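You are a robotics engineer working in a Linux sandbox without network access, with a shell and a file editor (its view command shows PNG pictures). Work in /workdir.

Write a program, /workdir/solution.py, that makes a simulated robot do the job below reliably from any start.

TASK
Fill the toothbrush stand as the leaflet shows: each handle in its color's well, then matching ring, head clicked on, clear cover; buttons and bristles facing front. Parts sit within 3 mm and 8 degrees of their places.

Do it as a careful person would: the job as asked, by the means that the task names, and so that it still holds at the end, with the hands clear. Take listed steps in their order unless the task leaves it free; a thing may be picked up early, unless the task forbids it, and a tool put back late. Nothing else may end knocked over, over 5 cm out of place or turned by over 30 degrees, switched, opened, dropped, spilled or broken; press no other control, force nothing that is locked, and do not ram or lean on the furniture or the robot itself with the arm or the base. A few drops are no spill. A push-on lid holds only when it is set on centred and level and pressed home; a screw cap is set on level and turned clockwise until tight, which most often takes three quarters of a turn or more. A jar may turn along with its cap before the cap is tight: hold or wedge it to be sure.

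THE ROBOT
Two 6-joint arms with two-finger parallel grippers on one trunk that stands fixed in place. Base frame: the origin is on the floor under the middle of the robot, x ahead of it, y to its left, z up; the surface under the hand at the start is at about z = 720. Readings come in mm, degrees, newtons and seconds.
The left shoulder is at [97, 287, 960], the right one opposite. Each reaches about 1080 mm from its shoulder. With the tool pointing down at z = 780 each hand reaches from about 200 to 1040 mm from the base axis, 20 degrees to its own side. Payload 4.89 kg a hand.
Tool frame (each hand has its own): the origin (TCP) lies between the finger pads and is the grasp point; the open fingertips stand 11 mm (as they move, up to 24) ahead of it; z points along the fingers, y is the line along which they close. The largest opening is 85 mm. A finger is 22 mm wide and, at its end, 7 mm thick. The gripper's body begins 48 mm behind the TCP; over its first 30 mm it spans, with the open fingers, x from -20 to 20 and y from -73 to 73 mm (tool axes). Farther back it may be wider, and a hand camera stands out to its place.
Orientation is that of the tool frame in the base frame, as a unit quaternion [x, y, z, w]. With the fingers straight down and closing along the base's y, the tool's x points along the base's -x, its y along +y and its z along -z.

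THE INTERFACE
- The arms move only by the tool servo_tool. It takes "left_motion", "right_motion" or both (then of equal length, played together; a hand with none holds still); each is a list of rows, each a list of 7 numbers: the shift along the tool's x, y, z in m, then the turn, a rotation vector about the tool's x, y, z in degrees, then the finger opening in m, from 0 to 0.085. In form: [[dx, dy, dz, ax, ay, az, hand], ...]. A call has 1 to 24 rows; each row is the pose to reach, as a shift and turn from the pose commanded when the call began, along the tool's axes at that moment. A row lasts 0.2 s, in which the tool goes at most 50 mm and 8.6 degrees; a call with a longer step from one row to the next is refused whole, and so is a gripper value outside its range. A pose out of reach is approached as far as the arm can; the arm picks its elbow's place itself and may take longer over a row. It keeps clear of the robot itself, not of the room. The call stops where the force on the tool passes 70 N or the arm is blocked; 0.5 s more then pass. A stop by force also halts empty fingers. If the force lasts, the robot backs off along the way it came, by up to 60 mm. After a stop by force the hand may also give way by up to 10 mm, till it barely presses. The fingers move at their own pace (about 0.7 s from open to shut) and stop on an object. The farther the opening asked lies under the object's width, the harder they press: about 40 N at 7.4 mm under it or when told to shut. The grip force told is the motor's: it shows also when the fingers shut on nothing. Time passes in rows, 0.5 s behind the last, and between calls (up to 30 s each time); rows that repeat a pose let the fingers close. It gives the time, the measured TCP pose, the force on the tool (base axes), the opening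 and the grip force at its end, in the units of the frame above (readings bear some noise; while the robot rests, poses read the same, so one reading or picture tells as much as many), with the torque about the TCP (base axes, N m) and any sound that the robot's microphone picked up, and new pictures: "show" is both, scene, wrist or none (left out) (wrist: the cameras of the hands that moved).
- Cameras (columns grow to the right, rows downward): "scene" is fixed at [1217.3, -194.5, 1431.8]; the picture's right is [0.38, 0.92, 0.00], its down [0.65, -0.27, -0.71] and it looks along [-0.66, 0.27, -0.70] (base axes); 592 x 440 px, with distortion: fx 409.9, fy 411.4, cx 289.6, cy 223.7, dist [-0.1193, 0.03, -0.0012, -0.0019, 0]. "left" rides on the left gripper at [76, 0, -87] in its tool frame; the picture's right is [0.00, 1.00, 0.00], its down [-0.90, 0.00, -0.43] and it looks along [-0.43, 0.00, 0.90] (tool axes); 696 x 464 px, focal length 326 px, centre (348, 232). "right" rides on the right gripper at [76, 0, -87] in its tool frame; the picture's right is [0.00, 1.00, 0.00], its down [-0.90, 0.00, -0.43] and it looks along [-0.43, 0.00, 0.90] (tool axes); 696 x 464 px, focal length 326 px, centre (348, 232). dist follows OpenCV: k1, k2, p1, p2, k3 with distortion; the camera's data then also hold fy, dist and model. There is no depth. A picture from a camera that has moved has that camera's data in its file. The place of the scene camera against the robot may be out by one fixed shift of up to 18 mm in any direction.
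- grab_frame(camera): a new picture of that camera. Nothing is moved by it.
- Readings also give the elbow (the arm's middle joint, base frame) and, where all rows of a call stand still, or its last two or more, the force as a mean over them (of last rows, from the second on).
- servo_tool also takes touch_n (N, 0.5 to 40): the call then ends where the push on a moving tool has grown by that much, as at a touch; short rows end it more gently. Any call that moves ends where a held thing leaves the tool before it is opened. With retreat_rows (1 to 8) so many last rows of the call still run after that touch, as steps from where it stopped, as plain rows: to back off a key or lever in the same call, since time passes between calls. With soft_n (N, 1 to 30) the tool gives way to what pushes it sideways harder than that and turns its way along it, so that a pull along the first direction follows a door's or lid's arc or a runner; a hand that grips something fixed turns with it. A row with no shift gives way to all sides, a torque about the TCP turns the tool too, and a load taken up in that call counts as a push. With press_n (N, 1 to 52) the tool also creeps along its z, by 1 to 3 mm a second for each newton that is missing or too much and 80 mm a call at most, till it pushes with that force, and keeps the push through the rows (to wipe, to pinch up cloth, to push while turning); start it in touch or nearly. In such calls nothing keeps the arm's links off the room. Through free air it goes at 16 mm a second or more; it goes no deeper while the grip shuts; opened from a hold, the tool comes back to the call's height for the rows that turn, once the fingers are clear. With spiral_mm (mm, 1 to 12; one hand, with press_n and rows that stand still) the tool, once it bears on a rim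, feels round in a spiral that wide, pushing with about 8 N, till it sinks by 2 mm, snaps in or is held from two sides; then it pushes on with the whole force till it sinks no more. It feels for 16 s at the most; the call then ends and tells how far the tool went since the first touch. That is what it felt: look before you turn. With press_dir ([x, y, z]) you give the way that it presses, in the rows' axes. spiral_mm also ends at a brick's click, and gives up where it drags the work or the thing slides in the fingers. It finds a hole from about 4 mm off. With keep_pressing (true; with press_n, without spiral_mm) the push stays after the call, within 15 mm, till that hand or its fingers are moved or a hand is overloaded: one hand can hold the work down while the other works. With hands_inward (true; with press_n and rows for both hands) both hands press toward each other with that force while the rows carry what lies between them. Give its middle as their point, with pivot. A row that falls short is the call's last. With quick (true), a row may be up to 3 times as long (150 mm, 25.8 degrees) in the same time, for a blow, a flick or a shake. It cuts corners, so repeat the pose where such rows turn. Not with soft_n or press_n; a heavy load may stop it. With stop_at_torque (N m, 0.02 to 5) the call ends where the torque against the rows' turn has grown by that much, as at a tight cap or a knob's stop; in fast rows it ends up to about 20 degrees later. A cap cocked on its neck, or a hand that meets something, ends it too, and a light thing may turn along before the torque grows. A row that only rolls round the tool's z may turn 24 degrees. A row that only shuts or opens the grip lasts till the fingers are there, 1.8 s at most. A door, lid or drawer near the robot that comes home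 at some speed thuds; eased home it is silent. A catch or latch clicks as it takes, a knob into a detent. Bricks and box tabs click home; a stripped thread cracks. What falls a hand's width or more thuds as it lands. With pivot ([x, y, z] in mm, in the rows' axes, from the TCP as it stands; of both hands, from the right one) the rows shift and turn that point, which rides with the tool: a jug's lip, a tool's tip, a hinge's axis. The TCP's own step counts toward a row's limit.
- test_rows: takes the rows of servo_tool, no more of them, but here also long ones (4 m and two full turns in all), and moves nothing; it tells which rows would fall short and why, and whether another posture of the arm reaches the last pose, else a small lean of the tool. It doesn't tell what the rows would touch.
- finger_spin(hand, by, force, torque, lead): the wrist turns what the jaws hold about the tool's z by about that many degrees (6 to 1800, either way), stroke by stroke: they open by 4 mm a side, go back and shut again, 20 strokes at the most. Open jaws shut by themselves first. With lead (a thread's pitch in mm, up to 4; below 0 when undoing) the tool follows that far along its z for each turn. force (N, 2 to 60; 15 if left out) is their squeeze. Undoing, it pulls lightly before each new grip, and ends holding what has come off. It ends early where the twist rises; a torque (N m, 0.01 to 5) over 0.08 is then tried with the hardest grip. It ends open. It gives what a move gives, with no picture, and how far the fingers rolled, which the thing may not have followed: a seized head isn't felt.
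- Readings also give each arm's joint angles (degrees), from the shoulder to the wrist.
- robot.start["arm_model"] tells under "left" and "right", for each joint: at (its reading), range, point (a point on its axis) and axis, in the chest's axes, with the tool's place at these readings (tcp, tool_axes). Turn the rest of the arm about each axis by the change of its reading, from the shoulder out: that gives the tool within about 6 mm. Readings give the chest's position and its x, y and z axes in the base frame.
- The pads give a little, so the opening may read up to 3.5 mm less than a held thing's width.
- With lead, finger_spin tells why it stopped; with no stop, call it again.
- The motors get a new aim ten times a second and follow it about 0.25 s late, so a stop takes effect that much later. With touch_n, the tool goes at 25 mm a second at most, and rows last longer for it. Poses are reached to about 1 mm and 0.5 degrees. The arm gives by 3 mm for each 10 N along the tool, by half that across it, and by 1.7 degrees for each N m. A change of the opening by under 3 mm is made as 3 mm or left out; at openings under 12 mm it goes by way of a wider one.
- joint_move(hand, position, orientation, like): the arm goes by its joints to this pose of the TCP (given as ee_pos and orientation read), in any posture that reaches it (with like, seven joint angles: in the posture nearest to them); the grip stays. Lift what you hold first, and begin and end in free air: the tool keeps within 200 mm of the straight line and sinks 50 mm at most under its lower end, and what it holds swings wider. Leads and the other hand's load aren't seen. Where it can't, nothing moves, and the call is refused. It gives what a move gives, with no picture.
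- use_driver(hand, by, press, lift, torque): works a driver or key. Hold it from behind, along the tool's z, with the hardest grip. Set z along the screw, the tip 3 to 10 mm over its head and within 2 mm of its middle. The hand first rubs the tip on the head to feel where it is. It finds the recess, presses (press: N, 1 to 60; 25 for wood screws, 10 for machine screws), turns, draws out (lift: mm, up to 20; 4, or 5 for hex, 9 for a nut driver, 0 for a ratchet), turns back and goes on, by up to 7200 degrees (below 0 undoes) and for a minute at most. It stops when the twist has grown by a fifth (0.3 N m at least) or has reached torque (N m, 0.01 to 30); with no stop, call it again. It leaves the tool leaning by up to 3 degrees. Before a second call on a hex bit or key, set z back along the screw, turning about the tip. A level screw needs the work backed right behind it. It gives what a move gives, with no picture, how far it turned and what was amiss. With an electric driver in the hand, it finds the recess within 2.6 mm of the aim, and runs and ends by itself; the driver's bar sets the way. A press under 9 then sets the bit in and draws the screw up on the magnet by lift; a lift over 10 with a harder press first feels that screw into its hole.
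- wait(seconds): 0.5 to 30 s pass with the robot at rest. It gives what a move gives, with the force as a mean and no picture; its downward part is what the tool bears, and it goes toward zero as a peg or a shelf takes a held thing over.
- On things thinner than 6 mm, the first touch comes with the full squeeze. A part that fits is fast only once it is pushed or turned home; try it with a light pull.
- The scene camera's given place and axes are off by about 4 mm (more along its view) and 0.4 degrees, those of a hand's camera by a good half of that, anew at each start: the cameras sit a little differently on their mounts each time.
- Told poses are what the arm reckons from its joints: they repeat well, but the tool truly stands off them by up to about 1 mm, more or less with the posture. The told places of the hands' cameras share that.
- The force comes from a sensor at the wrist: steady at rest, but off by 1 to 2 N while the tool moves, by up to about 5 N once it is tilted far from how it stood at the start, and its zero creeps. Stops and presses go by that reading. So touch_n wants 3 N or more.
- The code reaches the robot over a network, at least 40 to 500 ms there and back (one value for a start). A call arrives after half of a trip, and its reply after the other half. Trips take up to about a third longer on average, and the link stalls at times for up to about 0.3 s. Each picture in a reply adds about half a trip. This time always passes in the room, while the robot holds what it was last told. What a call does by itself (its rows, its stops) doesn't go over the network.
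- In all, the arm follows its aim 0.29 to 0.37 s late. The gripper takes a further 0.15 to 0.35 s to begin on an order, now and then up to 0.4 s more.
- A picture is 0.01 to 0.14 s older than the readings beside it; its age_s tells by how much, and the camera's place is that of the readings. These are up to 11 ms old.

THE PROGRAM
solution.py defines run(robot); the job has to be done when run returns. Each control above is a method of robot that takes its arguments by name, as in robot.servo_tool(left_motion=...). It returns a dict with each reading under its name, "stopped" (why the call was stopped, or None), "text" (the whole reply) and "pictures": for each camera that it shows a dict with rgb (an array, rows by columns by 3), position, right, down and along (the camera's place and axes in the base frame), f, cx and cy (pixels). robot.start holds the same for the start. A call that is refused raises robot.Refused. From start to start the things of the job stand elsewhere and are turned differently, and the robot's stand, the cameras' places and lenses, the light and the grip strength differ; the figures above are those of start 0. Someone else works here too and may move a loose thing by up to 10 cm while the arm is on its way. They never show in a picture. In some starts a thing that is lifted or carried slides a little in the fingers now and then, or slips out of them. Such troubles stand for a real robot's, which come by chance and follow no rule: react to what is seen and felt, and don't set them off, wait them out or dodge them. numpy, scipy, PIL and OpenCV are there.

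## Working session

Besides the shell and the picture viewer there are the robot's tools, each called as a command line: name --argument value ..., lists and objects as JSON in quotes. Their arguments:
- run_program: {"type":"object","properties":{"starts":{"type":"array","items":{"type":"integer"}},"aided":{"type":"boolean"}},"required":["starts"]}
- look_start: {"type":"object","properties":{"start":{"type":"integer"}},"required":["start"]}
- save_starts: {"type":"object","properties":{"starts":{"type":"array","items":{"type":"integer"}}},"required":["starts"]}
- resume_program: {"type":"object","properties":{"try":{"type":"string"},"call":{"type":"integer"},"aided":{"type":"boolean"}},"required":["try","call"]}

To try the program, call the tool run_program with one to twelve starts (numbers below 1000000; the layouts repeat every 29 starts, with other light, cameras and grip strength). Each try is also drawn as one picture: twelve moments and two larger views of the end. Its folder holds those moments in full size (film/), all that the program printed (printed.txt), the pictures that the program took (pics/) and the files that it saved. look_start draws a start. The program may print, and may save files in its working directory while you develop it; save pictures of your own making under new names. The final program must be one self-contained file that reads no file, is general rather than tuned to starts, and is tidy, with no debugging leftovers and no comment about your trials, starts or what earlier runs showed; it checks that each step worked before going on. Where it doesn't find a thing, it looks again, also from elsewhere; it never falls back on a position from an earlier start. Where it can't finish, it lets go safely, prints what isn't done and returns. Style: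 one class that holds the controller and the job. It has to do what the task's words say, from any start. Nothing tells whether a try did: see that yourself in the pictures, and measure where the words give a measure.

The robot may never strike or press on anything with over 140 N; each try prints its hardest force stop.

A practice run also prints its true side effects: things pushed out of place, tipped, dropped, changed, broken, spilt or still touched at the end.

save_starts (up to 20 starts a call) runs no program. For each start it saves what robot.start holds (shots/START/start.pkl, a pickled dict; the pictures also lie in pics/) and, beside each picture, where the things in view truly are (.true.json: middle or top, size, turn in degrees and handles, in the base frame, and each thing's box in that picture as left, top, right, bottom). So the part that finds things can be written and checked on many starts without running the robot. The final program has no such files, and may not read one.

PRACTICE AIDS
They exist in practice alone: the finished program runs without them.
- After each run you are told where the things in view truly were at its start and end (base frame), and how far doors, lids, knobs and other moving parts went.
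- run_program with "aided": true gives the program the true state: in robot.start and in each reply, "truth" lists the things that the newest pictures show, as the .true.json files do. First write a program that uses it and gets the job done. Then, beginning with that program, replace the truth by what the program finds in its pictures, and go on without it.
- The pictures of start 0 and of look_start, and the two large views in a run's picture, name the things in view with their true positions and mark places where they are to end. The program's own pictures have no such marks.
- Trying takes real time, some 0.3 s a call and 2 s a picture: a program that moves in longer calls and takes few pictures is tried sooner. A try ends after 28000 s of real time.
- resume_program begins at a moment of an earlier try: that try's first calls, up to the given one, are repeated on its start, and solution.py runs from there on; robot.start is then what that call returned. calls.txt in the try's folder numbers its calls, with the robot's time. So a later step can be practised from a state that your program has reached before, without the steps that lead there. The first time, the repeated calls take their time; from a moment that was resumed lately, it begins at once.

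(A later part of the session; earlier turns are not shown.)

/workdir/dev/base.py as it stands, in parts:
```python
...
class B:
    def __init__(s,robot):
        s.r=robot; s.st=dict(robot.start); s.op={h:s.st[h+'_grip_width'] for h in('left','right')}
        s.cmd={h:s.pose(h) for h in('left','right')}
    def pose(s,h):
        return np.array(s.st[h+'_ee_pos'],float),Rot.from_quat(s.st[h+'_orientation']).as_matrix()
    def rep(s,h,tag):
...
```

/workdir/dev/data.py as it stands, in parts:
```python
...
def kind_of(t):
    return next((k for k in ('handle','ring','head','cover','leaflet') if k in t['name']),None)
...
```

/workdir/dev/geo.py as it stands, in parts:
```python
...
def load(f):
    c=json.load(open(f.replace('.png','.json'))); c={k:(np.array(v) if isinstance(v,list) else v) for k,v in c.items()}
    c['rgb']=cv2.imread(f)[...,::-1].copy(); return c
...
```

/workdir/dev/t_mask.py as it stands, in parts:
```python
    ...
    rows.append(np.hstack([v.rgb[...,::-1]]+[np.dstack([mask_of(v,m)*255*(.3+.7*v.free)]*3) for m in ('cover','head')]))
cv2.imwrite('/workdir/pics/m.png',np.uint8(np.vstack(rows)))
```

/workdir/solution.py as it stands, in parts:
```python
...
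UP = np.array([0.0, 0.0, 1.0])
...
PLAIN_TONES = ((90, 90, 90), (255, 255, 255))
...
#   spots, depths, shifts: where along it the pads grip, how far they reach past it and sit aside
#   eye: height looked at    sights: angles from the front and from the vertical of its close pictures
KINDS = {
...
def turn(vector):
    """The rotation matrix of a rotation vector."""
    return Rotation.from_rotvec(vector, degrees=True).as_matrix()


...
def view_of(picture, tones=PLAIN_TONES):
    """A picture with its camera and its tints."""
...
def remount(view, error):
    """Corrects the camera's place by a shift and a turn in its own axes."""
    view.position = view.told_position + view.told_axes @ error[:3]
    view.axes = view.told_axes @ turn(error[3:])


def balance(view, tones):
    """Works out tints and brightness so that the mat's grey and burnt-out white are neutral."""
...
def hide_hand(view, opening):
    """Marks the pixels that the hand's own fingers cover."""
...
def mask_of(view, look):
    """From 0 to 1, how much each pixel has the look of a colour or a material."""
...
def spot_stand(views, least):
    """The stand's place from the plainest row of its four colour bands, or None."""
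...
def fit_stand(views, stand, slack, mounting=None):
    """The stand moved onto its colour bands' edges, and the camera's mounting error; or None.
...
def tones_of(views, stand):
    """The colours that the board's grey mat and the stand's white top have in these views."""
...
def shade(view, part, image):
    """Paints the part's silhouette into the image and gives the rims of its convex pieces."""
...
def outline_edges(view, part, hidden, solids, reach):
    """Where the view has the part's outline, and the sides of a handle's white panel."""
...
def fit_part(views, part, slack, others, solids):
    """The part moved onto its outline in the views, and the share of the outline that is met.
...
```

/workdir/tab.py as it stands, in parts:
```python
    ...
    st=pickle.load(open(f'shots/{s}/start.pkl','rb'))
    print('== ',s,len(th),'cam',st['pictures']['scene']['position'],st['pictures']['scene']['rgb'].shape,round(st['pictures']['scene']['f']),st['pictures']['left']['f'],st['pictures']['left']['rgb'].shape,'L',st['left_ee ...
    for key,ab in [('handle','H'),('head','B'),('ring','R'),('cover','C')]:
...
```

```bash
cd /workdir; cut -c1-215 runs/013_start0/log.txt | grep -v -E 'set_fingers|park' | head -150
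```

```text
   2 find_stand () -> True [0.2s]
  14   fit_stand ((v4 v6 v8 v12 v14)) -> <stand [679.93 113.61 767.82] -0.73 [ 0.47 -2.17  0.75  0.   -0.76  0.37]> [0.0s]
  14 calibrate () -> None [0.5s]
  27   fit_stand ((v18 v20 v22 v24 v27)) -> <stand [680.15 113.02 765.32] -0.41 [-2.56 -0.7   0.04 -0.28 -0.1   0.48]> [0.0s]
  27 calibrate () -> None [0.5s]
  43   best_body ((v29 v31 v33 v37 v39 v41 v43)) -> <pink handle 880.1,116.7,801.8 y-24.0 T0.0@0> TRUE [880.0, 118.0, 803.0] y-30.0 T0 d[ 0.1 -1.3 -1.2] [0.2s]
  43   best_body ((v29 v31 v33 v37 v39 v41 v43)) -> <blue handle 480.2,118.3,801.8 y48.0 T0.0@0> TRUE [480.0, 118.0, 803.0] y40.0 T0 d[ 0.2  0.3 -1.2] [0.2s]
  43   best_body ((v29 v31 v33 v37 v39 v41 v43)) -> <yellow handle 955.7,115.9,801.8 y48.0 T0.0@0> TRUE [955.0, 118.0, 803.0] y60.0 T0 d[ 0.7 -2.1 -1.2] [0.2s]
  43   best_body ((v29 v31 v33 v37 v39 v41 v43)) -> <green handle 406.6,120.0,801.8 y-48.0 T0.0@0> TRUE [405.0, 118.0, 803.0] y-55.0 T0 d[ 1.6  2.  -1.2] [0.2s]
  43   best_body ((v29 v31 v33 v37 v39 v41 v43)) -> < cover 979.4,-16.9,774.3 y90.0 T0.0@0> TRUE [982.0, -15.0, 775.0] y59.0 T0 d[-2.6 -1.9 -0.7] [0.2s]
  43   best_body ((v29 v31 v33 v37 v39 v41 v43)) -> < cover 838.3,166.2,774.3 y90.0 T0.0@0> TRUE [838.0, 169.0, 775.0] y101.0 T0 d[ 0.3 -2.8 -0.7] [0.2s]
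  43   best_body ((v29 v31 v33 v37 v39 v41 v43)) -> < cover 436.1,214.8,762.3 y90.0 T0.0@0> TRUE [435.0, 213.0, 763.0] y174.0 T0 d[ 1.1  1.8 -0.7] [0.2s]
  43   best_body ((v29 v31 v33 v37 v39 v41 v43)) -> < cover 361.0,200.5,762.3 y90.0 T0.0@0> TRUE [359.0, 198.0, 763.0] y30.0 T0 d[ 2.   2.5 -0.7] [0.2s]
  43   best_body ((v29 v31 v33 v37 v39 v41 v43)) -> < head 768.3,13.2,767.3 y108.0 T0.0@0> TRUE [770.0, 13.0, 768.0] y55.0 T0 d[-1.7  0.2 -0.7] [0.2s]
  43   best_body ((v29 v31 v33 v37 v39 v41 v43)) -> < head 709.4,14.3,767.3 y-36.0 T0.0@0> TRUE [710.0, 12.0, 768.0] y10.0 T0 d[-0.6  2.3 -0.7] [0.2s]
  43   best_body ((v29 v31 v33 v37 v39 v41 v43)) -> < head 588.8,15.2,767.3 y72.0 T0.0@0> TRUE [590.0, 13.0, 768.0] y25.0 T0 d[-1.2  2.2 -0.7] [0.2s]
  43   best_body ((v29 v31 v33 v37 v39 v41 v43)) -> < head 650.4,14.2,767.3 y-60.0 T0.0@0> TRUE [650.0, 13.0, 768.0] y-40.0 T0 d[ 0.4  1.2 -0.7] [0.2s]
  43     face_radius () -> nan [0.0s]
  43   best_body ((v29 v31 v33 v37 v39 v41 v43)) -> <pink ring 420.6,-50.1,741.0 y78.9 T42.1@15> TRUE [418.0, -52.0, 736.0] y-86.0 T0 d[2.6 1.9 5. ] [0.2s]
  43     face_radius () -> 6.63 [0.0s]
  43   best_body ((v29 v31 v33 v37 v39 v41 v43)) -> <blue ring 834.2,-140.0,723.3 y90.0 T0.0@0> TRUE [836.0, -139.0, 724.0] y175.0 T0 d[-1.8 -1.  -0.7] [0.2s]
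  43     face_radius () -> nan [0.0s]
  43   best_body ((v29 v31 v33 v37 v39 v41 v43)) -> <yellow ring 342.8,117.7,723.3 y90.0 T0.0@0> TRUE [342.0, 115.0, 724.0] y-77.0 T0 d[ 0.8  2.7 -0.7] [0.2s]
  43     face_radius () -> 7.62 [0.0s]
  43   best_body ((v29 v31 v33 v37 v39 v41 v43)) -> <green ring 814.4,-38.0,735.3 y90.0 T0.0@0> TRUE [815.0, -37.0, 736.0] y0.0 T0 d[-0.6 -1.  -0.7] [0.2s]
  43 survey () -> None
         <pink handle 880.1,116.7,801.8 y-24.0 T0.0@0> TRUE [880.0, 118.0, 803.0] y-30.0 T0 d[ 0.1 -1.3 -1.2]
         <blue handle 480.2,118.3,801.8 y48.0 T0.0@0> TRUE [480.0, 118.0, 803.0] y40.0 T0 d[ 0.2  0.3 -1.2]
         <yellow handle 955.7,115.9,801.8 y48.0 T0.0@0> TRUE [955.0, 118.0, 803.0] y60.0 T0 d[ 0.7 -2.1 -1.2]
         <green handle 406.6,120.0,801.8 y-48.0 T0.0@0> TRUE [405.0, 118.0, 803.0] y-55.0 T0 d[ 1.6  2.  -1.2]
         < cover 979.4,-16.9,774.3 y90.0 T0.0@0> TRUE [982.0, -15.0, 775.0] y59.0 T0 d[-2.6 -1.9 -0.7]
         < cover 838.3,166.2,774.3 y90.0 T0.0@0> TRUE [838.0, 169.0, 775.0] y101.0 T0 d[ 0.3 -2.8 -0.7]
         < cover 436.1,214.8,762.3 y90.0 T0.0@0> TRUE [435.0, 213.0, 763.0] y174.0 T0 d[ 1.1  1.8 -0.7]
         < cover 361.0,200.5,762.3 y90.0 T0.0@0> TRUE [359.0, 198.0, 763.0] y30.0 T0 d[ 2.   2.5 -0.7]
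         < head 768.3,13.2,767.3 y108.0 T0.0@0> TRUE [770.0, 13.0, 768.0] y55.0 T0 d[-1.7  0.2 -0.7]
         < head 709.4,14.3,767.3 y-36.0 T0.0@0> TRUE [710.0, 12.0, 768.0] y10.0 T0 d[-0.6  2.3 -0.7]
         < head 588.8,15.2,767.3 y72.0 T0.0@0> TRUE [590.0, 13.0, 768.0] y25.0 T0 d[-1.2  2.2 -0.7]
         < head 650.4,14.2,767.3 y-60.0 T0.0@0> TRUE [650.0, 13.0, 768.0] y-40.0 T0 d[ 0.4  1.2 -0.7]
         <pink ring 420.6,-50.1,741.0 y78.9 T42.1@15> TRUE [418.0, -52.0, 736.0] y-86.0 T0 d[2.6 1.9 5. ]
         <blue ring 834.2,-140.0,723.3 y90.0 T0.0@0> TRUE [836.0, -139.0, 724.0] y175.0 T0 d[-1.8 -1.  -0.7]
         <yellow ring 342.8,117.7,723.3 y90.0 T0.0@0> TRUE [342.0, 115.0, 724.0] y-77.0 T0 d[ 0.8  2.7 -0.7]
         <green ring 814.4,-38.0,735.3 y90.0 T0.0@0> TRUE [815.0, -37.0, 736.0] y0.0 T0 d[-0.6 -1.  -0.7] [5.3s]
  43 > fill (handle pink) t=99
  45       travel ([827.42  45.63 882.41]) -> False [0.1s]
  48     best_body ((v45 v48)) -> <pink handle 881.5,118.5,801.8 y-30.0 T0.0@0> TRUE [880.0, 118.0, 803.0] y-30.0 T0 d[ 1.5  0.5 -1.2] [0.1s]
  48     fit_part ((v45 v48)) -> (<pink handle 880.3,117.8,801.5 y-29.8 T0.1@-71> 0.89) TRUE [880.0, 118.0, 803.0] y-30.0 T0 d[ 0.3 -0.2 -1.5] [0.0s]
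  48   measure () -> <pink handle 880.3,117.8,801.5 y-29.8 T0.1@-71> TRUE [880.0, 118.0, 803.0] y-30.0 T0 d[ 0.3 -0.2 -1.5] [0.4s]
  48   plan () -> <plan left c4 pos[  0.     0.   111.45] tilt0 cam-0 trueTrue> [0.0s]
  53     fit_part ((v53)) -> (<pink handle 879.5,117.3,801.5 y-30.0 T0.0@-84> 0.95) TRUE [880.0, 118.0, 803.0] y-30.0 T0 d[-0.5 -0.7 -1.5] [0.0s]
  62   take () -> True [0.1s]
  64     fit_part ((v64)) -> (<pink handle 586.8,113.0,860.8 y-0.6 T0.8@-136> 0.83) TRUE [587.0, 113.0, 862.0] y0.0 T1 d[-0.2 -0.  -1.2] [0.0s]
  69       ! stopped in row 4 (left hand): the force on the tool changed by as much as was asked; the commanded pose now lies on the row's line, as far along as the tool got None at [588.2, 113.9, 872.9] F[0.3, -0.2
  69     lower () -> 23.92 at [588.2 113.9 872.9] F[ 0.3 -0.2 -1.4] grip 26.9 40.1 [0.0s]
  71     fit_part ((v71)) -> (<pink handle 587.8,113.4,860.6 y-0.7 T0.6@1> 0.81) TRUE [588.0, 114.0, 862.0] y-1.0 T1 d[-0.2 -0.6 -1.4] [0.0s]
  76       ! stopped in row 9 (left hand): the force on the tool changed by as much as was asked; the commanded pose now lies on the row's line, as far along as the tool got None at [587.3, 113.9, 848.5] F[-0.2, -0.
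  76     lower () -> -0.28 at [587.3 113.9 848.5] F[-0.2 -0.7  0.8] grip 26.9 39.9 [0.0s]
  78   put () -> <pink handle 587.2,113.7,807.8 y-0.4 T0.0@0> TRUE [588.0, 114.0, 862.0] y-1.0 T1 d[ -0.8  -0.3 -54.2] [0.1s]
  82     fit_part ((v80 v82)) -> (<pink handle 587.6,113.0,806.9 y-1.0 T0.2@81> 0.59) TRUE [588.0, 113.0, 809.0] y0.0 T0 d[-0.4  0.  -2.1] [0.0s]
  82   check () -> <pink handle 587.6,113.0,806.9 y-1.0 T0.2@81> TRUE [588.0, 113.0, 809.0] y0.0 T0 d[-0.4  0.  -2.1] [0.1s]
  82 fill  -> True [0.7s]
  82 > fill (handle blue) t=167
  86     best_body ((v84 v86)) -> <blue handle 480.2,118.0,801.8 y48.0 T0.0@0> TRUE [480.0, 118.0, 803.0] y40.0 T0 d[ 0.2 -0.  -1.2] [0.1s]
  86     fit_part ((v84 v86)) -> (<blue handle 480.2,117.7,801.7 y39.3 T0.0@-157> 0.68) TRUE [480.0, 118.0, 803.0] y40.0 T0 d[ 0.2 -0.3 -1.3] [0.0s]
  86   measure () -> <blue handle 480.2,117.7,801.7 y39.3 T0.0@-157> TRUE [480.0, 118.0, 803.0] y40.0 T0 d[ 0.2 -0.3 -1.3] [0.3s]
  86   plan () -> <plan left c11 pos[  0.     0.   111.45] tilt0 cam-30 trueTrue> [0.1s]
  89     fit_part ((v89)) -> (<blue handle 480.5,117.4,801.7 y39.5 T0.0@-158> 0.79) TRUE [480.0, 118.0, 803.0] y40.0 T0 d[ 0.5 -0.6 -1.3] [0.0s]
  98   take () -> True [0.1s]
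 100     fit_part ((v100)) -> (<blue handle 649.7,113.2,860.7 y-0.3 T1.3@-136> 0.50) TRUE [650.0, 114.0, 862.0] y0.0 T0 d[-0.3 -0.8 -1.3] [0.0s]
 105     lower () -> -0.18 at [649.7 113.7 848.2] F[ 1.3 -0.4  3.3] grip 26.9 39.3 [0.0s]
 107   put () -> <blue handle 649.2,113.2,807.8 y-0.4 T0.0@0> TRUE [650.0, 114.0, 862.0] y0.0 T0 d[ -0.8  -0.8 -54.2] [0.2s]
 111     fit_part ((v109 v111)) -> (<blue handle 648.5,112.6,807.0 y-0.5 T0.3@67> 0.64) TRUE [649.0, 113.0, 809.0] y0.0 T0 d[-0.5 -0.4 -2. ] [0.0s]
 111   check () -> <blue handle 648.5,112.6,807.0 y-0.5 T0.3@67> TRUE [649.0, 113.0, 809.0] y0.0 T0 d[-0.5 -0.4 -2. ] [0.1s]
 111 fill  -> True [0.8s]
 111 > fill (handle yellow) t=213
 115     best_body ((v113 v115)) -> <yellow handle 954.7,119.9,801.8 y66.0 T0.0@0> TRUE [955.0, 118.0, 803.0] y60.0 T0 d[-0.3  1.9 -1.2] [0.1s]
 115     fit_part ((v113 v115)) -> (<yellow handle 955.2,117.2,801.6 y62.1 T0.0@-44> 0.75) TRUE [955.0, 118.0, 803.0] y60.0 T0 d[ 0.2 -0.8 -1.4] [0.0s]
 115   measure () -> <yellow handle 955.2,117.2,801.6 y62.1 T0.0@-44> TRUE [955.0, 118.0, 803.0] y60.0 T0 d[ 0.2 -0.8 -1.4] [0.2s]
 115   plan () -> <plan left c20 pos[ -2.7    0.   111.09] tilt15 cam-0 trueTrue> [0.1s]
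 118     fit_part ((v118)) -> (<yellow handle 955.5,117.3,801.6 y62.1 T0.0@-32> 0.97) TRUE [955.0, 118.0, 803.0] y60.0 T0 d[ 0.5 -0.7 -1.4] [0.0s]
 127   take () -> True [0.1s]
 129     fit_part ((v129)) -> (<yellow handle 711.0,113.0,860.0 y-0.2 T0.8@-88> 0.40) TRUE [711.0, 113.0, 862.0] y-2.0 T0 d[ 0. -0. -2.] [0.0s]
 134     lower () -> -0.91 at [710.7 115.3 848.6] F[-0.2  0.5  3.2] grip 26.9 40.0 [0.0s]
 136   put () -> <yellow handle 711.2,112.8,807.8 y-0.4 T0.0@0> TRUE [711.0, 113.0, 862.0] y-2.0 T0 d[  0.2  -0.2 -54.2] [0.1s]
 140     fit_part ((v138 v140)) -> (<yellow handle 711.4,112.6,807.1 y-3.1 T0.4@64> 0.61) TRUE [711.0, 113.0, 809.0] y-3.0 T0 d[ 0.4 -0.4 -1.9] [0.0s]
 140   check () -> <yellow handle 711.4,112.6,807.1 y-3.1 T0.4@64> TRUE [711.0, 113.0, 809.0] y-3.0 T0 d[ 0.4 -0.4 -1.9] [0.1s]
 140 fill  -> True [0.6s]
 140 > fill (handle green) t=257
 144     best_body ((v142 v144)) -> <green handle 404.8,116.6,801.8 y-54.0 T0.0@0> TRUE [405.0, 118.0, 803.0] y-55.0 T0 d[-0.2 -1.4 -1.2] [0.1s]
 144     fit_part ((v142 v144)) -> (<green handle 404.8,118.0,801.5 y-54.9 T0.1@-66> 0.65) TRUE [405.0, 118.0, 803.0] y-55.0 T0 d[-0.2  0.  -1.5] [0.0s]
 144   measure () -> <green handle 404.8,118.0,801.5 y-54.9 T0.1@-66> TRUE [405.0, 118.0, 803.0] y-55.0 T0 d[-0.2  0.  -1.5] [0.3s]
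 144   plan () -> <plan left c9 pos[  0.     0.   111.45] tilt0 cam-30 trueTrue> [0.1s]
 147     fit_part ((v147)) -> (<green handle 404.6,118.1,801.5 y-54.8 T0.0@-63> 0.77) TRUE [405.0, 118.0, 803.0] y-55.0 T0 d[-0.4  0.1 -1.5] [0.0s]
 156   take () -> True [0.1s]
 158     fit_part ((v158)) -> (<green handle 773.3,113.9,860.6 y-0.2 T0.8@-86> 0.60) TRUE [773.0, 114.0, 863.0] y0.0 T0 d[ 0.3 -0.1 -2.4] [0.0s]
 163     lower () -> -1.23 at [772.7 111.6 848.1] F[ 0.1 -0.6  1.2] grip 26.9 39.7 [0.0s]
 165   put () -> <green handle 773.2,112.4,807.8 y-0.4 T0.0@0> TRUE [773.0, 114.0, 863.0] y0.0 T0 d[  0.2  -1.6 -55.2] [0.2s]
 169     fit_part ((v167 v169)) -> (<green handle 772.9,112.0,807.1 y-1.1 T0.2@52> 0.66) TRUE [773.0, 112.0, 809.0] y-1.0 T0 d[-0.1  0.  -1.9] [0.0s]
 169   check () -> <green handle 772.9,112.0,807.1 y-1.1 T0.2@52> TRUE [773.0, 112.0, 809.0] y-1.0 T0 d[-0.1  0.  -1.9] [0.1s]
 169 fill  -> True [0.8s]
 169 > fill (ring pink) t=305
 174       face_radius () -> 7.81 [0.0s]
 174     best_body ((v171 v174)) -> <pink ring 417.7,-52.0,735.3 y90.0 T0.0@0> TRUE [418.0, -52.0, 736.0] y-86.0 T0 d[-0.3 -0.  -0.7] [0.1s]
 174     fit_part ((v171 v174)) -> (<pink ring 417.4,-52.1,734.6 y90.0 T0.0@18> 0.99) TRUE [418.0, -52.0, 736.0] y-86.0 T0 d[-0.6 -0.1 -1.4] [0.0s]
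 174     face_radius () -> 7.93 [0.0s]
 174     fit_part ((v171 v174)) -> (<pink ring 417.6,-52.2,733.7 y90.0 T180.0@-156> 0.99) TRUE [418.0, -52.0, 736.0] y-86.0 T0 d[-0.4 -0.2 -2.3] [0.0s]
 174     face_radius () -> 7.97 [0.0s]
 174   measure () -> <pink ring 417.6,-52.2,733.7 y90.0 T180.0@-156> TRUE [418.0, -52.0, 736.0] y-86.0 T0 d[-0.4 -0.2 -2.3] [0.2s]
 174   plan () -> None [0.0s]
 174 fill  -> False [0.2s]
 174 > fill (ring blue) t=317
 178       face_radius () -> 7.62 [0.0s]
 178     best_body ((v176 v178)) -> <blue ring 836.1,-137.5,723.3 y90.0 T0.0@0> TRUE [836.0, -139.0, 724.0] y175.0 T0 d[ 0.1  1.5 -0.7] [0.1s]
 178     fit_part ((v176 v178)) -> (<blue ring 836.8,-139.0,723.5 y90.0 T0.0@179> 0.98) TRUE [836.0, -139.0, 724.0] y175.0 T0 d[ 0.8 -0.  -0.5] [0.0s]
 178     face_radius () -> 7.78 [0.0s]
 178   measure () -> <blue ring 836.8,-139.0,723.5 y90.0 T0.0@179> TRUE [836.0, -139.0, 724.0] y175.0 T0 d[ 0.8 -0.  -0.5] [0.2s]
 178   plan () -> <plan left c21 pos[ 0.01 -0.01 27.14] tilt15 cam150 trueTrue> [0.1s]
 181     fit_part ((v181)) -> (<blue ring 836.1,-139.0,723.5 y90.0 T0.0@-177> 0.98) TRUE [836.0, -139.0, 724.0] y175.0 T0 d[ 0.1 -0.  -0.5] [0.0s]
 190   take () -> True [0.1s]
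 192     fit_part ((v192)) -> (<blue handle 648.3,113.2,807.0 y-0.5 T0.3@67> 0.77) TRUE [649.0, 113.0, 809.0] y0.0 T0 d[-0.7  0.2 -2. ] [0.0s]
 197       ! stopped in row 8 (left hand): the force on the tool changed by as much as was asked; the commanded pose now lies on the row's line, as far along as the tool got None at [647.9, 113.5, 879.7] F[0.4, 0.7,
 197     lower () -> 1.05 at [647.9 113.5 879.7] F[0.4 0.7 0.8] grip 20.7 23.4 [0.0s]
 199   put () -> <blue ring 648.4,113.4,855.5 y104.6 T0.0@0> TRUE [648.0, 113.0, 907.0] y-170.0 T0 d[  0.4   0.4 -51.5] [0.1s]
 203     fit_part ((v201 v203)) -> (<blue ring 648.6,113.6,856.9 y104.6 T0.1@50> 0.30) TRUE [649.0, 113.0, 857.0] y-169.0 T0 d[-0.4  0.6 -0.1] [0.0s]
 203   check () -> <blue ring 648.6,113.6,856.9 y104.6 T0.1@50> TRUE [649.0, 113.0, 857.0] y-169.0 T0 d[-0.4  0.6 -0.1] [0.1s]
 203 fill  -> True [0.6s]
 203 > fill (ring yellow) t=362
 207       face_radius () -> 7.75 [0.0s]
 207     best_body ((v205 v207)) -> <yellow ring 342.9,115.3,723.3 y90.0 T0.0@0> TRUE [342.0, 115.0, 724.0] y-77.0 T0 d[ 0.9  0.3 -0.7] [0.1s]
 207     fit_part ((v205 v207)) -> (<yellow ring 342.1,115.7,723.7 y90.0 T0.0@13> 0.97) TRUE [342.0, 115.0, 724.0] y-77.0 T0 d[ 0.1  0.7 -0.3] [0.0s]
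 207     face_radius () -> 7.82 [0.0s]
 207   measure () -> <yellow ring 342.1,115.7,723.7 y90.0 T0.0@13> TRUE [342.0, 115.0, 724.0] y-77.0 T0 d[ 0.1  0.7 -0.3] [0.2s]
 207   plan () -> <plan left c1 pos[ 0.    0.   26.35] tilt0 cam-165 trueTrue> [0.0s]
 210     fit_part ((v210)) -> (<yellow ring 341.8,115.4,723.7 y90.0 T0.0@36> 0.98) TRUE [342.0, 115.0, 724.0] y-77.0 T0 d[-0.2  0.4 -0.3] [0.0s]
 219   take () -> True [0.1s]
 222     fit_part ((v222)) -> (<yellow handle 711.2,113.4,807.1 y-3.1 T0.4@64> 0.71) TRUE [711.0, 113.0, 809.0] y-3.0 T0 d[ 0.2  0.4 -1.9] [0.0s]
 227       ! stopped in row 8 (left hand): the force on the tool changed by as much as was asked; the commanded pose now lies on the row's line, as far along as the tool got None at [711.5, 113.5, 878.8] F[0.7, -0.4
 227     lower () -> 1.02 at [711.5 113.5 878.8] F[ 0.7 -0.4  1. ] grip 21.3 23.8 [0.0s]
 229   put () -> <yellow ring 711.4,113.7,855.6 y59.6 T0.0@0> TRUE [711.0, 112.0, 907.0] y-107.0 T0 d[  0.4   1.7 -51.4] [0.1s]
 233     fit_part ((v231 v233)) -> (<yellow ring 711.2,114.1,857.3 y59.6 T0.0@5> 0.28) TRUE [711.0, 114.0, 857.0] y-107.0 T0 d[0.2 0.1 0.3] [0.0s]
 233   check () -> <yellow ring 711.2,114.1,857.3 y59.6 T0.0@5> TRUE [711.0, 114.0, 857.0] y-107.0 T0 d[0.2 0.1 0.3] [0.1s]
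 233 fill  -> True [0.6s]
 233 > fill (ring green) t=409
 237       face_radius () -> 7.81 [0.0s]
 237     best_body ((v235 v237)) -> <green ring 815.4,-37.4,735.3 y90.0 T0.0@0> TRUE [815.0, -37.0, 736.0] y0.0 T0 d[ 0.4 -0.4 -0.7] [0.1s]
 237     fit_part ((v235 v237)) -> (<green ring 815.5,-37.0,735.4 y90.0 T0.0@91> 0.99) TRUE [815.0, -37.0, 736.0] y0.0 T0 d[ 0.5 -0.  -0.6] [0.0s]
 237     face_radius () -> 7.76 [0.0s]
 237   measure () -> <green ring 815.5,-37.0,735.4 y90.0 T0.0@91> TRUE [815.0, -37.0, 736.0] y0.0 T0 d[ 0.5 -0.  -0.6] [0.2s]
 237   plan () -> <plan left c0 pos[ 0.    0.   26.35] tilt0 cam165 trueTrue> [0.1s]
 240     fit_part ((v240)) -> (<green ring 814.7,-36.7,735.4 y90.0 T0.0@92> 0.98) TRUE [815.0, -37.0, 736.0] y0.0 T0 d[-0.3  0.3 -0.6] [0.0s]
 249   take () -> True [0.1s]
```

View /workdir/runs/013_start0/film.png

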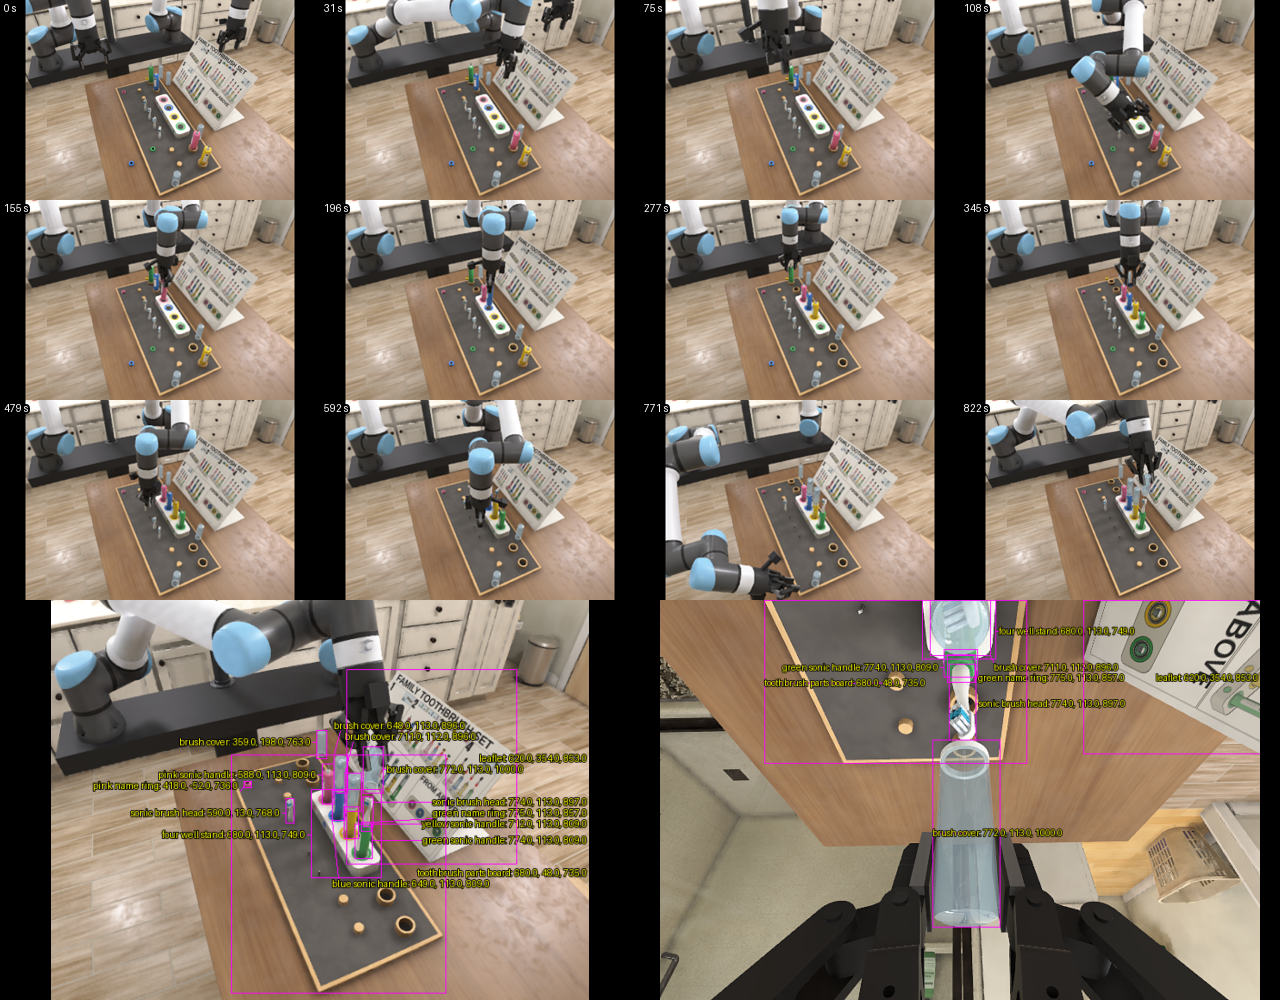

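```bash
cd /workdir; cat > lg.sh <<'E'
#!/bin/bash
# lg.sh run from to : short log
awk -v a=${2:-0} -v b=${3:-99999} '($1+0>=a && $1+0<=b)' runs/$1*/log.txt | sed -E 's/stopped in row ([0-9]+) \([a-z]+ hand\): the force on the tool changed.*got/touch r\1/; s/ \[[0-9.]+s\]$//; s/ +/ /g; s/\.0([],])/\1/g' | grep -v -E 'set_fingers|park|measure \(\) -> <|check \(\) -> <|put \(\) -> <|take \(\) -> True|fill -> True|face_radius' | cut -c1-170
E
chmod +x lg.sh; ./lg.sh 013 260 | grep -v best_body | head -90; grep -n "travel" runs/013_start0/log.txt; sed -n '44,47p' runs/013_start0/calls.txt | cut -c1-300
```

```text
 262 fit_part ((v260 v262)) -> (<green ring 772.9,112.5,856.7 y89.6 T0.0@-94> 0.34) TRUE [773, 113, 857] y-1.0 T0 d[-0.1 -0.5 -0.3]
 262 > fill (head blue) t=454
 266 fit_part ((v264 v266)) -> (< head 650,13.4,767.2 y-61.3 T0.0@90> 0.60) TRUE [650, 13, 768] y-40.0 T0 d[-0. 0.4 -0.8]
 266 plan () -> <plan left c4 pos[ 0. 0. 31.07] tilt0 cam-0 trueTrue>
 269 fit_part ((v269)) -> (< head 649.7,13.1,767.2 y-61.2 T0.1@112> 0.53) TRUE [650, 13, 768] y-40.0 T0 d[-0.3 0.1 -0.8]
 280 fit_part ((v280)) -> (<blue handle 648.5,112.9,807.0 y-0.5 T0.3@67> 0.85) TRUE [649, 113, 809] y0.0 T0 d[-0.5 -0.1 -2. ]
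 285 ! touch r5 None at [648.5, 111.8, 902.9] F[0.4, -0.7, -1.1]
 285 lower () -> 12.67 at [648.5 111.8 902.9] F[ 0.4 -0.7 -1.1] grip 12.3 39.8
 295 ! None snap at [650, 111.3, 891.1] F[-0.5, 0.2, 23.1]
 298 click () -> True at [648.8 111.8 890.8] F[ 1.4 -0.4 2.7] grip 12.3 39.8
 304 fit_part ((v302 v304)) -> (< head 648.8,113.1,895.3 y22.0 T0.2@-9> 0.67) TRUE [649, 112, 897] y23.0 T0 d[-0.2 1.1 -1.7]
 304 > fill (head yellow) t=512
 308 fit_part ((v306 v308)) -> (< head 709.8,13,767.3 y-11.3 T0.0@154> 0.57) TRUE [710, 12, 768] y10.0 T0 d[-0.2 1. -0.7]
 308 plan () -> <plan left c12 pos[ 0. 0. 31.07] tilt0 cam-45 trueTrue>
 311 fit_part ((v311)) -> (< head 709.3,12.6,767.3 y-11.3 T0.1@153> 0.65) TRUE [710, 12, 768] y10.0 T0 d[-0.7 0.6 -0.7]
 318 fit_part ((v318)) -> (<yellow handle 711,112.8,807.1 y-3.1 T0.4@66> 0.69) TRUE [711, 113, 809] y-3.0 T0 d[ 0. -0.2 -1.9]
 323 ! touch r5 None at [711.3, 113, 902.8] F[0.5, 0, -0.9]
 323 lower () -> 12.33 at [711.3 113. 902.8] F[ 0.5 0. -0.9] grip 15.1 38.7
 333 ! None snap at [711.9, 112.4, 891.2] F[-1, 0.6, 23.5]
 335 click () -> True at [711.4 112.7 891.3] F[0.3 0. 3.9] grip 15.1 38.4
 341 fit_part ((v339 v341)) -> (< head 711.2,113.5,896.1 y20.7 T0.4@105> 0.76) TRUE [712, 113, 897] y22.0 T0 d[-0.8 0.5 -0.9]
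 341 > fill (head green) t=567
 346 fit_part ((v343 v346)) -> (< head 769.8,12.9,767.2 y64.6 T0.1@93> 0.64) TRUE [770, 13, 768] y55.0 T0 d[-0.2 -0.1 -0.8]
 346 fit_part ((v343 v346)) -> (< head 769.8,12.9,767.0 y63.4 T0.1@94> 0.70) TRUE [770, 13, 768] y55.0 T0 d[-0.2 -0.1 -1. ]
 346 plan () -> <plan left c15 pos[ 0. 0. 31.07] tilt0 cam45 trueTrue>
 349 fit_part ((v349)) -> (< head 770.4,12.9,767.0 y111.4 T0.1@87> 0.51) TRUE [770, 13, 768] y55.0 T0 d[ 0.4 -0.1 -1. ]
 358 fit_part ((v358)) -> (<green handle 773.2,111.8,807.1 y-1.1 T0.2@52> 0.76) TRUE [773, 112, 809] y-1.0 T0 d[ 0.2 -0.2 -1.9]
 363 ! touch r5 None at [774.1, 111.6, 902.9] F[-0.2, 0, -0.5]
 363 lower () -> 12.42 at [774.1 111.6 902.9] F[-0.2 0. -0.5] grip 13.7 40.0
 372 ! None snap at [775.4, 111, 891.5] F[-0.4, 0.1, 18.3]
 375 click () -> True at [774.6 111.4 891.1] F[-0.2 0.2 3.2] grip 13.7 39.7
 381 fit_part ((v379 v381)) -> (< head 773.8,112.5,895.8 y0.2 T0.6@-6> 0.56) TRUE [773, 113, 897] y-55.0 T0 d[ 0.8 -0.5 -1.2]
 381 > fill (cover blue) t=631
 387 fit_part ((v384 v387)) -> (< cover 837.8,169.2,773.0 y90.0 T0.0@128> 0.75) TRUE [838, 169, 775] y101.0 T0 d[-0.2 0.2 -2. ]
 387 plan () -> <plan left c0 pos[ 0. 0. 75.49] tilt0 cam165 trueTrue>
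 391 fit_part ((v391)) -> (< cover 837,168.8,772.9 y90.0 T0.1@138> 0.68) TRUE [838, 169, 775] y101.0 T0 d[-1. -0.2 -2.1]
 402 fit_part ((v402)) -> (< cover 649.9,112.5,997.0 y90.0 T1.8@156> 0.75) TRUE [649, 113, 1000] y101.0 T0 d[ 0.9 -0.5 -3. ]
 402 fit_part ((v402)) -> (<blue handle 648.5,112.8,807.0 y-0.5 T0.3@67> 0.58) TRUE [649, 113, 809] y0.0 T0 d[-0.5 -0.2 -2. ]
 407 lower () -> -1.34 at [648.7 113. 927.7] F[ 0.6 -0.1 0.2] grip 26.3 18.6
 413 fit_part ((v411 v413)) -> (< cover 647.3,113.7,893.3 y89.6 T0.2@75> 0.82) TRUE [648, 113, 896] y100.0 T0 d[-0.7 0.7 -2.7]
 413 > fill (cover yellow) t=690
 418 fit_part ((v415 v418)) -> (< cover 982.1,-15,772.8 y90.0 T0.0@156> 0.83) TRUE [982, -15, 775] y59.0 T0 d[ 0.1 0. -2.2]
 418 plan () -> <plan right c29 pos[-4.58 -1.23 74.22] tilt30 cam-165 trueTrue>
 425 fit_part ((v423 v425)) -> (< cover 434.2,214.8,762.3 y90.0 T0.0@170> 0.68) TRUE [435, 213, 763] y174.0 T0 d[-0.8 1.8 -0.7]
 425 plan () -> <plan right c0 pos[ 0. 0. 75.49] tilt0 cam-135 trueTrue>
 428 fit_part ((v428)) -> (< cover 434.4,214.5,762.3 y90.0 T0.0@-151> 0.54) TRUE [435, 213, 763] y174.0 T0 d[-0.6 1.5 -0.7]
 439 fit_part ((v439)) -> (< cover 710.5,116.1,999.9 y74.5 T2.0@161> 0.84) TRUE [710, 114, 1001] y159.0 T1 d[ 0.5 2.1 -1.1]
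 439 fit_part ((v439)) -> (<yellow handle 711.2,113.8,807.1 y-3.1 T0.4@66> 0.52) TRUE [712, 113, 809] y-2.0 T0 d[-0.8 0.8 -1.9]
 444 ! touch r19 None at [713.5, 111.6, 928.4] F[0.1, -0.1, 1.4]
 444 lower () -> 0.41 at [713.5 111.6 928.4] F[ 0.1 -0.1 1.4] grip 26.9 17.6
 450 fit_part ((v448 v450)) -> (< cover 710.9,113.5,895.3 y74.3 T0.1@-33> 0.78) TRUE [711, 112, 896] y158.0 T0 d[-0.1 1.5 -0.7]
 450 > fill (cover green) t=763
 454 fit_part ((v452 v454)) -> (< cover 983,-14.3,774.7 y90.0 T0.1@-40> 0.91) TRUE [982, -15, 775] y59.0 T0 d[ 1. 0.7 -0.3]
 454 plan () -> <plan right c30 pos[-4.58 -1.23 74.22] tilt30 cam-165 trueTrue>
 457 fit_part ((v457)) -> (< cover 981.3,-13.4,774.7 y90.0 T0.1@-111> 0.84) TRUE [982, -15, 775] y59.0 T0 d[-0.7 1.6 -0.3]
 464 fit_part ((v464)) -> (< cover 777.5,112.5,1000.9 y74.3 T1.9@165> 0.76) TRUE [773, 111, 1001] y43.0 T0 d[ 4.5 1.5 -0.1]
 464 fit_part ((v464)) -> (<green handle 774.2,114.2,807.1 y-1.1 T0.2@53> 0.82) TRUE [773, 113, 809] y0.0 T0 d[ 1.2 1.2 -1.9]
 469 ! touch r18 None at [766.9, 111.9, 934.7] F[-0.7, -0.7, 1.7]
 469 lower () -> 8.93 at [766.9 111.9 934.7] F[-0.7 -0.7 1.7] grip 26.3 18.1
 471 fit_part ((v471)) -> (< cover 774.8,114.4,999.5 y74.4 T1.0@173> 0.71) TRUE [771, 113, 1000] y43.0 T1 d[ 3.8 1.4 -0.5]
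 471 fit_part ((v471)) -> (<green handle 774.5,114.6,807.1 y-1.1 T0.2@52> 0.85) TRUE [773, 113, 809] y0.0 T0 d[ 1.5 1.6 -1.9]
 476 ! touch r18 None at [767.2, 112.9, 934.8] F[-0.5, -0.2, 1.3]
 476 lower () -> 8.66 at [767.2 112.9 934.8] F[-0.5 -0.2 1.3] grip 26.3 18.3
 478 fit_part ((v478)) -> (< cover 775,114.6,1000.2 y74.4 T0.3@169> 0.79) TRUE [771, 113, 1000] y42.0 T1 d[4. 1.6 0.2]
 478 fit_part ((v478)) -> (<green handle 774.8,114.5,807.1 y-1.1 T0.2@52> 0.86) TRUE [774, 113, 809] y0.0 T0 d[ 0.8 1.5 -1.9]
 483 ! touch r18 None at [767.7, 112.8, 934.7] F[-0.2, -0.3, 1.3]
 483 lower () -> 8.87 at [767.7 112.8 934.7] F[-0.2 -0.3 1.3] grip 26.3 18.3
 484 put () -> None
 484 fill -> False
 484 end t=821.5
45:  45       travel ([827.42  45.63 882.41]) -> False [0.1s]
44 108.2 s servo_tool
45 108.3 s grab_frame
46 112.8 s servo_tool
47 115.1 s servo_tool
```

```bash
cd /workdir; stat -c '%y %n' runs/013_start0/pics/000_scene.png runs/013_start0/film.png solution.py; cat >> dev/data.py <<'E'
HALF={'handle':71.0,'ring':4,'head':36,'cover':43}
class Run:
    def __init__(s,name):
        s.d=glob.glob(f'/workdir/runs/{name}*')[0]; s.calls=pickle.load(open(s.d+'/calls.pkl','rb')); s.cal={}
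        s.shots=[n for n,c in enumerate(s.calls) if c[0]=='grab_frame']
        for hand in ('left','right'):
            ns=[n for n in s.shots if s.calls[n][1]['camera']==hand][:5]
            vs=[s.view(n) for n in ns]; st=spot_stand(vs,0.06) if len(vs)>2 else None
            if st:
                tones=tones_of(vs,st)
                for v in vs: balance(v,tones)
                st=fit_stand(vs,st,(20,20,20,10),(6,6,6,1.5,1.5,1.5))
                if st: s.cal[hand]=(st,tones)
    def state(s,n):
        return next(c[2] for c in s.calls[n::-1] if 'left_ee_pos' in c[2] and c[0]!='grab_frame')
    def file(s,n):
        return glob.glob(f"{s.d}/pics/{n:03d}_{s.calls[n][1]['camera']}.png")[0]
    def view(s,n):
        hand=s.calls[n][1]['camera']; st,tones=s.cal.get(hand,(None,PLAIN_TONES)); r=s.state(n)
        v=view_of({**s.calls[n][2]['pictures'][hand],'rgb':cv2.imread(s.file(n))[...,::-1].copy()},tones)
        if st: remount(v,st.error)
        v.tool=(np.array(r[hand+'_ee_pos'],float),Rotation.from_quat(r[hand+'_orientation']).as_matrix())
        hide_hand(v,r[hand+'_grip_width']); v.n=n; v.stand=st; v.hand=hand; v.opening=r[hand+'_grip_width']; return v
    def truth(s,n,kind,near=None,colour=None):
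        c=[t for t in s.calls[n][2]['truth'] if kind_of(t)==kind and (not colour or t['name'].startswith(colour))]
        if not c: return None
        t=min(c,key=lambda t:np.linalg.norm(np.array(t['centre'])[:len(near)]-near)) if near is not None else c[0]
        A=turn((t['yaw']-90)*UP)@turn((t['tilt'] if t['tilt']>170 else 0,0,0))
        return Record(kind=kind,colour=t['name'].split()[0] if kind in('handle','ring') else None,foot=np.array(t['centre'],float)-HALF[kind]*A[:,2],axes=A,t=t)
def overlay(v,part,half=None,scale=4,mask=None,edges=True,solids=()):
    img=np.zeros_like(v.free); rims=shade(v,part,img); allp=np.vstack([p for _,p in rims])
    c=(allp.min(0)+allp.max(0))/2; half=half or int((allp.max(0)-allp.min(0)).max()/2+12)
    x0,y0=(c-half).astype(int)
    src=v.rgb if mask is None else np.repeat(mask_of(v,mask)[...,None]*255,3,-1)
    M=np.float32([[scale,0,-x0*scale+(scale-1)/2],[0,scale,-y0*scale+(scale-1)/2]])
    im=cv2.warpAffine(np.uint8(src[...,::-1]),M,(int(2*half*scale),)*2,flags=cv2.INTER_CUBIC)
    T=lambda p:(p@M[:,:2].T+M[:,2])
    if edges is not None:
      for _,p in rims: cv2.polylines(im,[np.int32(T(p)*8)],False,(0,0,255),1,cv2.LINE_AA,3)
    if edges:
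        e=outline_edges(v,part,np.zeros_like(v.free),list(solids),3)
        for p in T(e.pixels): cv2.circle(im,(int(p[0]),int(p[1])),1,(0,255,0),-1)
    cv2.putText(im,str(getattr(v,'n','')),(3,12),0,0.45,(0,255,255),1)
    return im
def save(ims,cols=4,size=None,name='/workdir/pics/m.png'):
    if size: ims=[cv2.resize(i,(size,size),interpolation=cv2.INTER_AREA) for i in ims]
    h=max(i.shape[0] for i in ims); w=max(i.shape[1] for i in ims); M=np.zeros(((len(ims)+cols-1)//cols*h,cols*w,3),np.uint8)
    for k,i in enumerate(ims): M[k//cols*h:k//cols*h+i.shape[0],k%cols*w:k%cols*w+i.shape[1]]=i
    cv2.imwrite(name,M)
E
cd dev; cat > t_w.py <<'E'
from data import *
r=Run('013'); ims=[]
for ns,near in [((264,266),(650,13)),((343,346),(770,13)),((306,308),(710,12)),((379,381),(773,113))]:
    vs=[r.view(n) for n in ns]; p=r.truth(ns[0],'head',near)
    p,_=fit_part(vs,p,(1,0.5,0.01,0.001),[],[])
    ims+=[overlay(v,p,half=60,scale=4) for v in vs]
save(ims,4,400)
E
python t_w.py
```

```text
1970-01-01 00:00:00.000000000 +0000 runs/013_start0/pics/000_scene.png
1970-01-01 00:00:00.000000000 +0000 runs/013_start0/film.png
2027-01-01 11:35:01.153565814 +0000 solution.pyTraceback (most recent call last):
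  File "/workdir/dev/t_w.py", line 2, in <module>
    r=Run('013'); ims=[]
  File "/workdir/dev/data.py", line 49, in __init__
    vs=[s.view(n) for n in ns]; st=spot_stand(vs,0.06) if len(vs)>2 else None
        ~~~~~~^^^
  File "/workdir/dev/data.py", line 61, in view
    v=view_of({**s.calls[n][2]['pictures'][hand],'rgb':cv2.imread(s.file(n))[...,::-1].copy()},tones)
                                                                  ~~~~~~^^^
  File "/workdir/dev/data.py", line 58, in file
    return glob.glob(f"{s.d}/pics/{n:03d}_{s.calls[n][1]['camera']}.png")[0]
           ~~~~~~~~~~~~~~~~~~~~~~~~~~~~~~~~~~~~~~~~~~~~~~~~~~~~~~~~~~~~~~^^^
IndexError: list index out of range
```

View /workdir/pics/m.png

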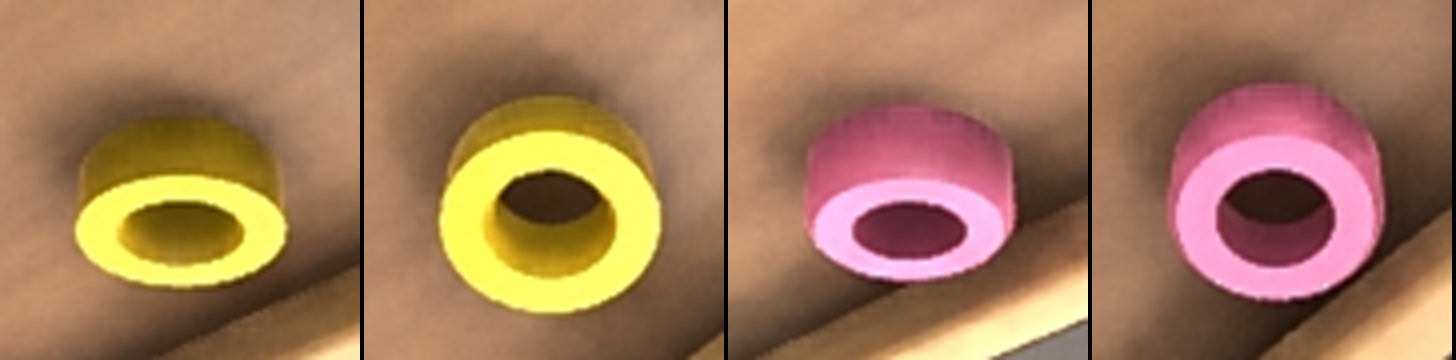

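```bash
cd /workdir; ls runs/013_start0/pics/*.png | xargs -n1 basename | tr '\n' ' ' | cut -c1-900; echo; ls runs/013_start0/pics/*.png | wc -l; grep -c grab runs/013_start0/calls.txt; head -12 runs/013_start0/calls.txt; ls runs/013_start0; du -sh runs; df -h /workdir | tail -1
```

```text
000_left.png 000_right.png 000_scene.png 005_right.png 007_right.png 010_right.png 015_right.png 018_right.png 024_left.png 026_left.png 029_left.png 031_left.png 035_left.png 038_left.png 040_left.png 043_left.png 048_left.png 051_left.png 053_left.png 056_left.png 059_left.png 063_left.png 069_left.png 082_left.png 090_left.png 101_left.png 103_left.png 105_left.png 108_left.png 111_left.png 124_left.png 134_left.png 136_left.png 138_left.png 140_left.png 144_left.png 156_left.png 166_left.png 168_left.png 171_left.png 173_left.png 176_left.png 188_left.png 198_left.png 200_left.png 203_left.png 206_left.png 208_left.png 210_left.png 214_left.png 226_left.png 235_left.png 237_left.png 240_left.png 242_left.png 245_left.png 258_left.png 267_left.png 270_left.png 272_left.png 274_left.png 277_left.png 289_left.png 298_left.png 301_left.png 303_left.png 305_left.png 308_left.png 320_left.

103
100
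1 1.9 s servo_tool
2 3.6 s servo_tool
3 8.1 s servo_tool
4 8.1 s grab_frame
5 12.5 s servo_tool
6 12.6 s grab_frame
7 16.4 s servo_tool
8 16.4 s grab_frame
9 20.6 s servo_tool
10 24.7 s servo_tool
11 26.6 s servo_tool
12 26.7 s grab_frame
calls.pkl
calls.txt
film
film.png
log.txt
pics
printed.txt
solution.py
333M	runs
/dev/vda        252G  2.0G   80G   3% /
```

```bash
cd /workdir/dev; python - <<'E'
s=open('data.py').read()
s=s.replace('''        return glob.glob(f"{s.d}/pics/{n:03d}_{s.calls[n][1]['camera']}.png")[0]''','''        fs=sorted((f for f in glob.glob(s.d+'/pics/*t.png') if '/000_' not in f),key=lambda f:int(os.path.basename(f).split('_')[0]))
        return fs[len(fs)-len(s.shots)+s.shots.index(n)]''')
open('data.py','w').write(s)
E
python t_w.py
```

```text
(no output)
```

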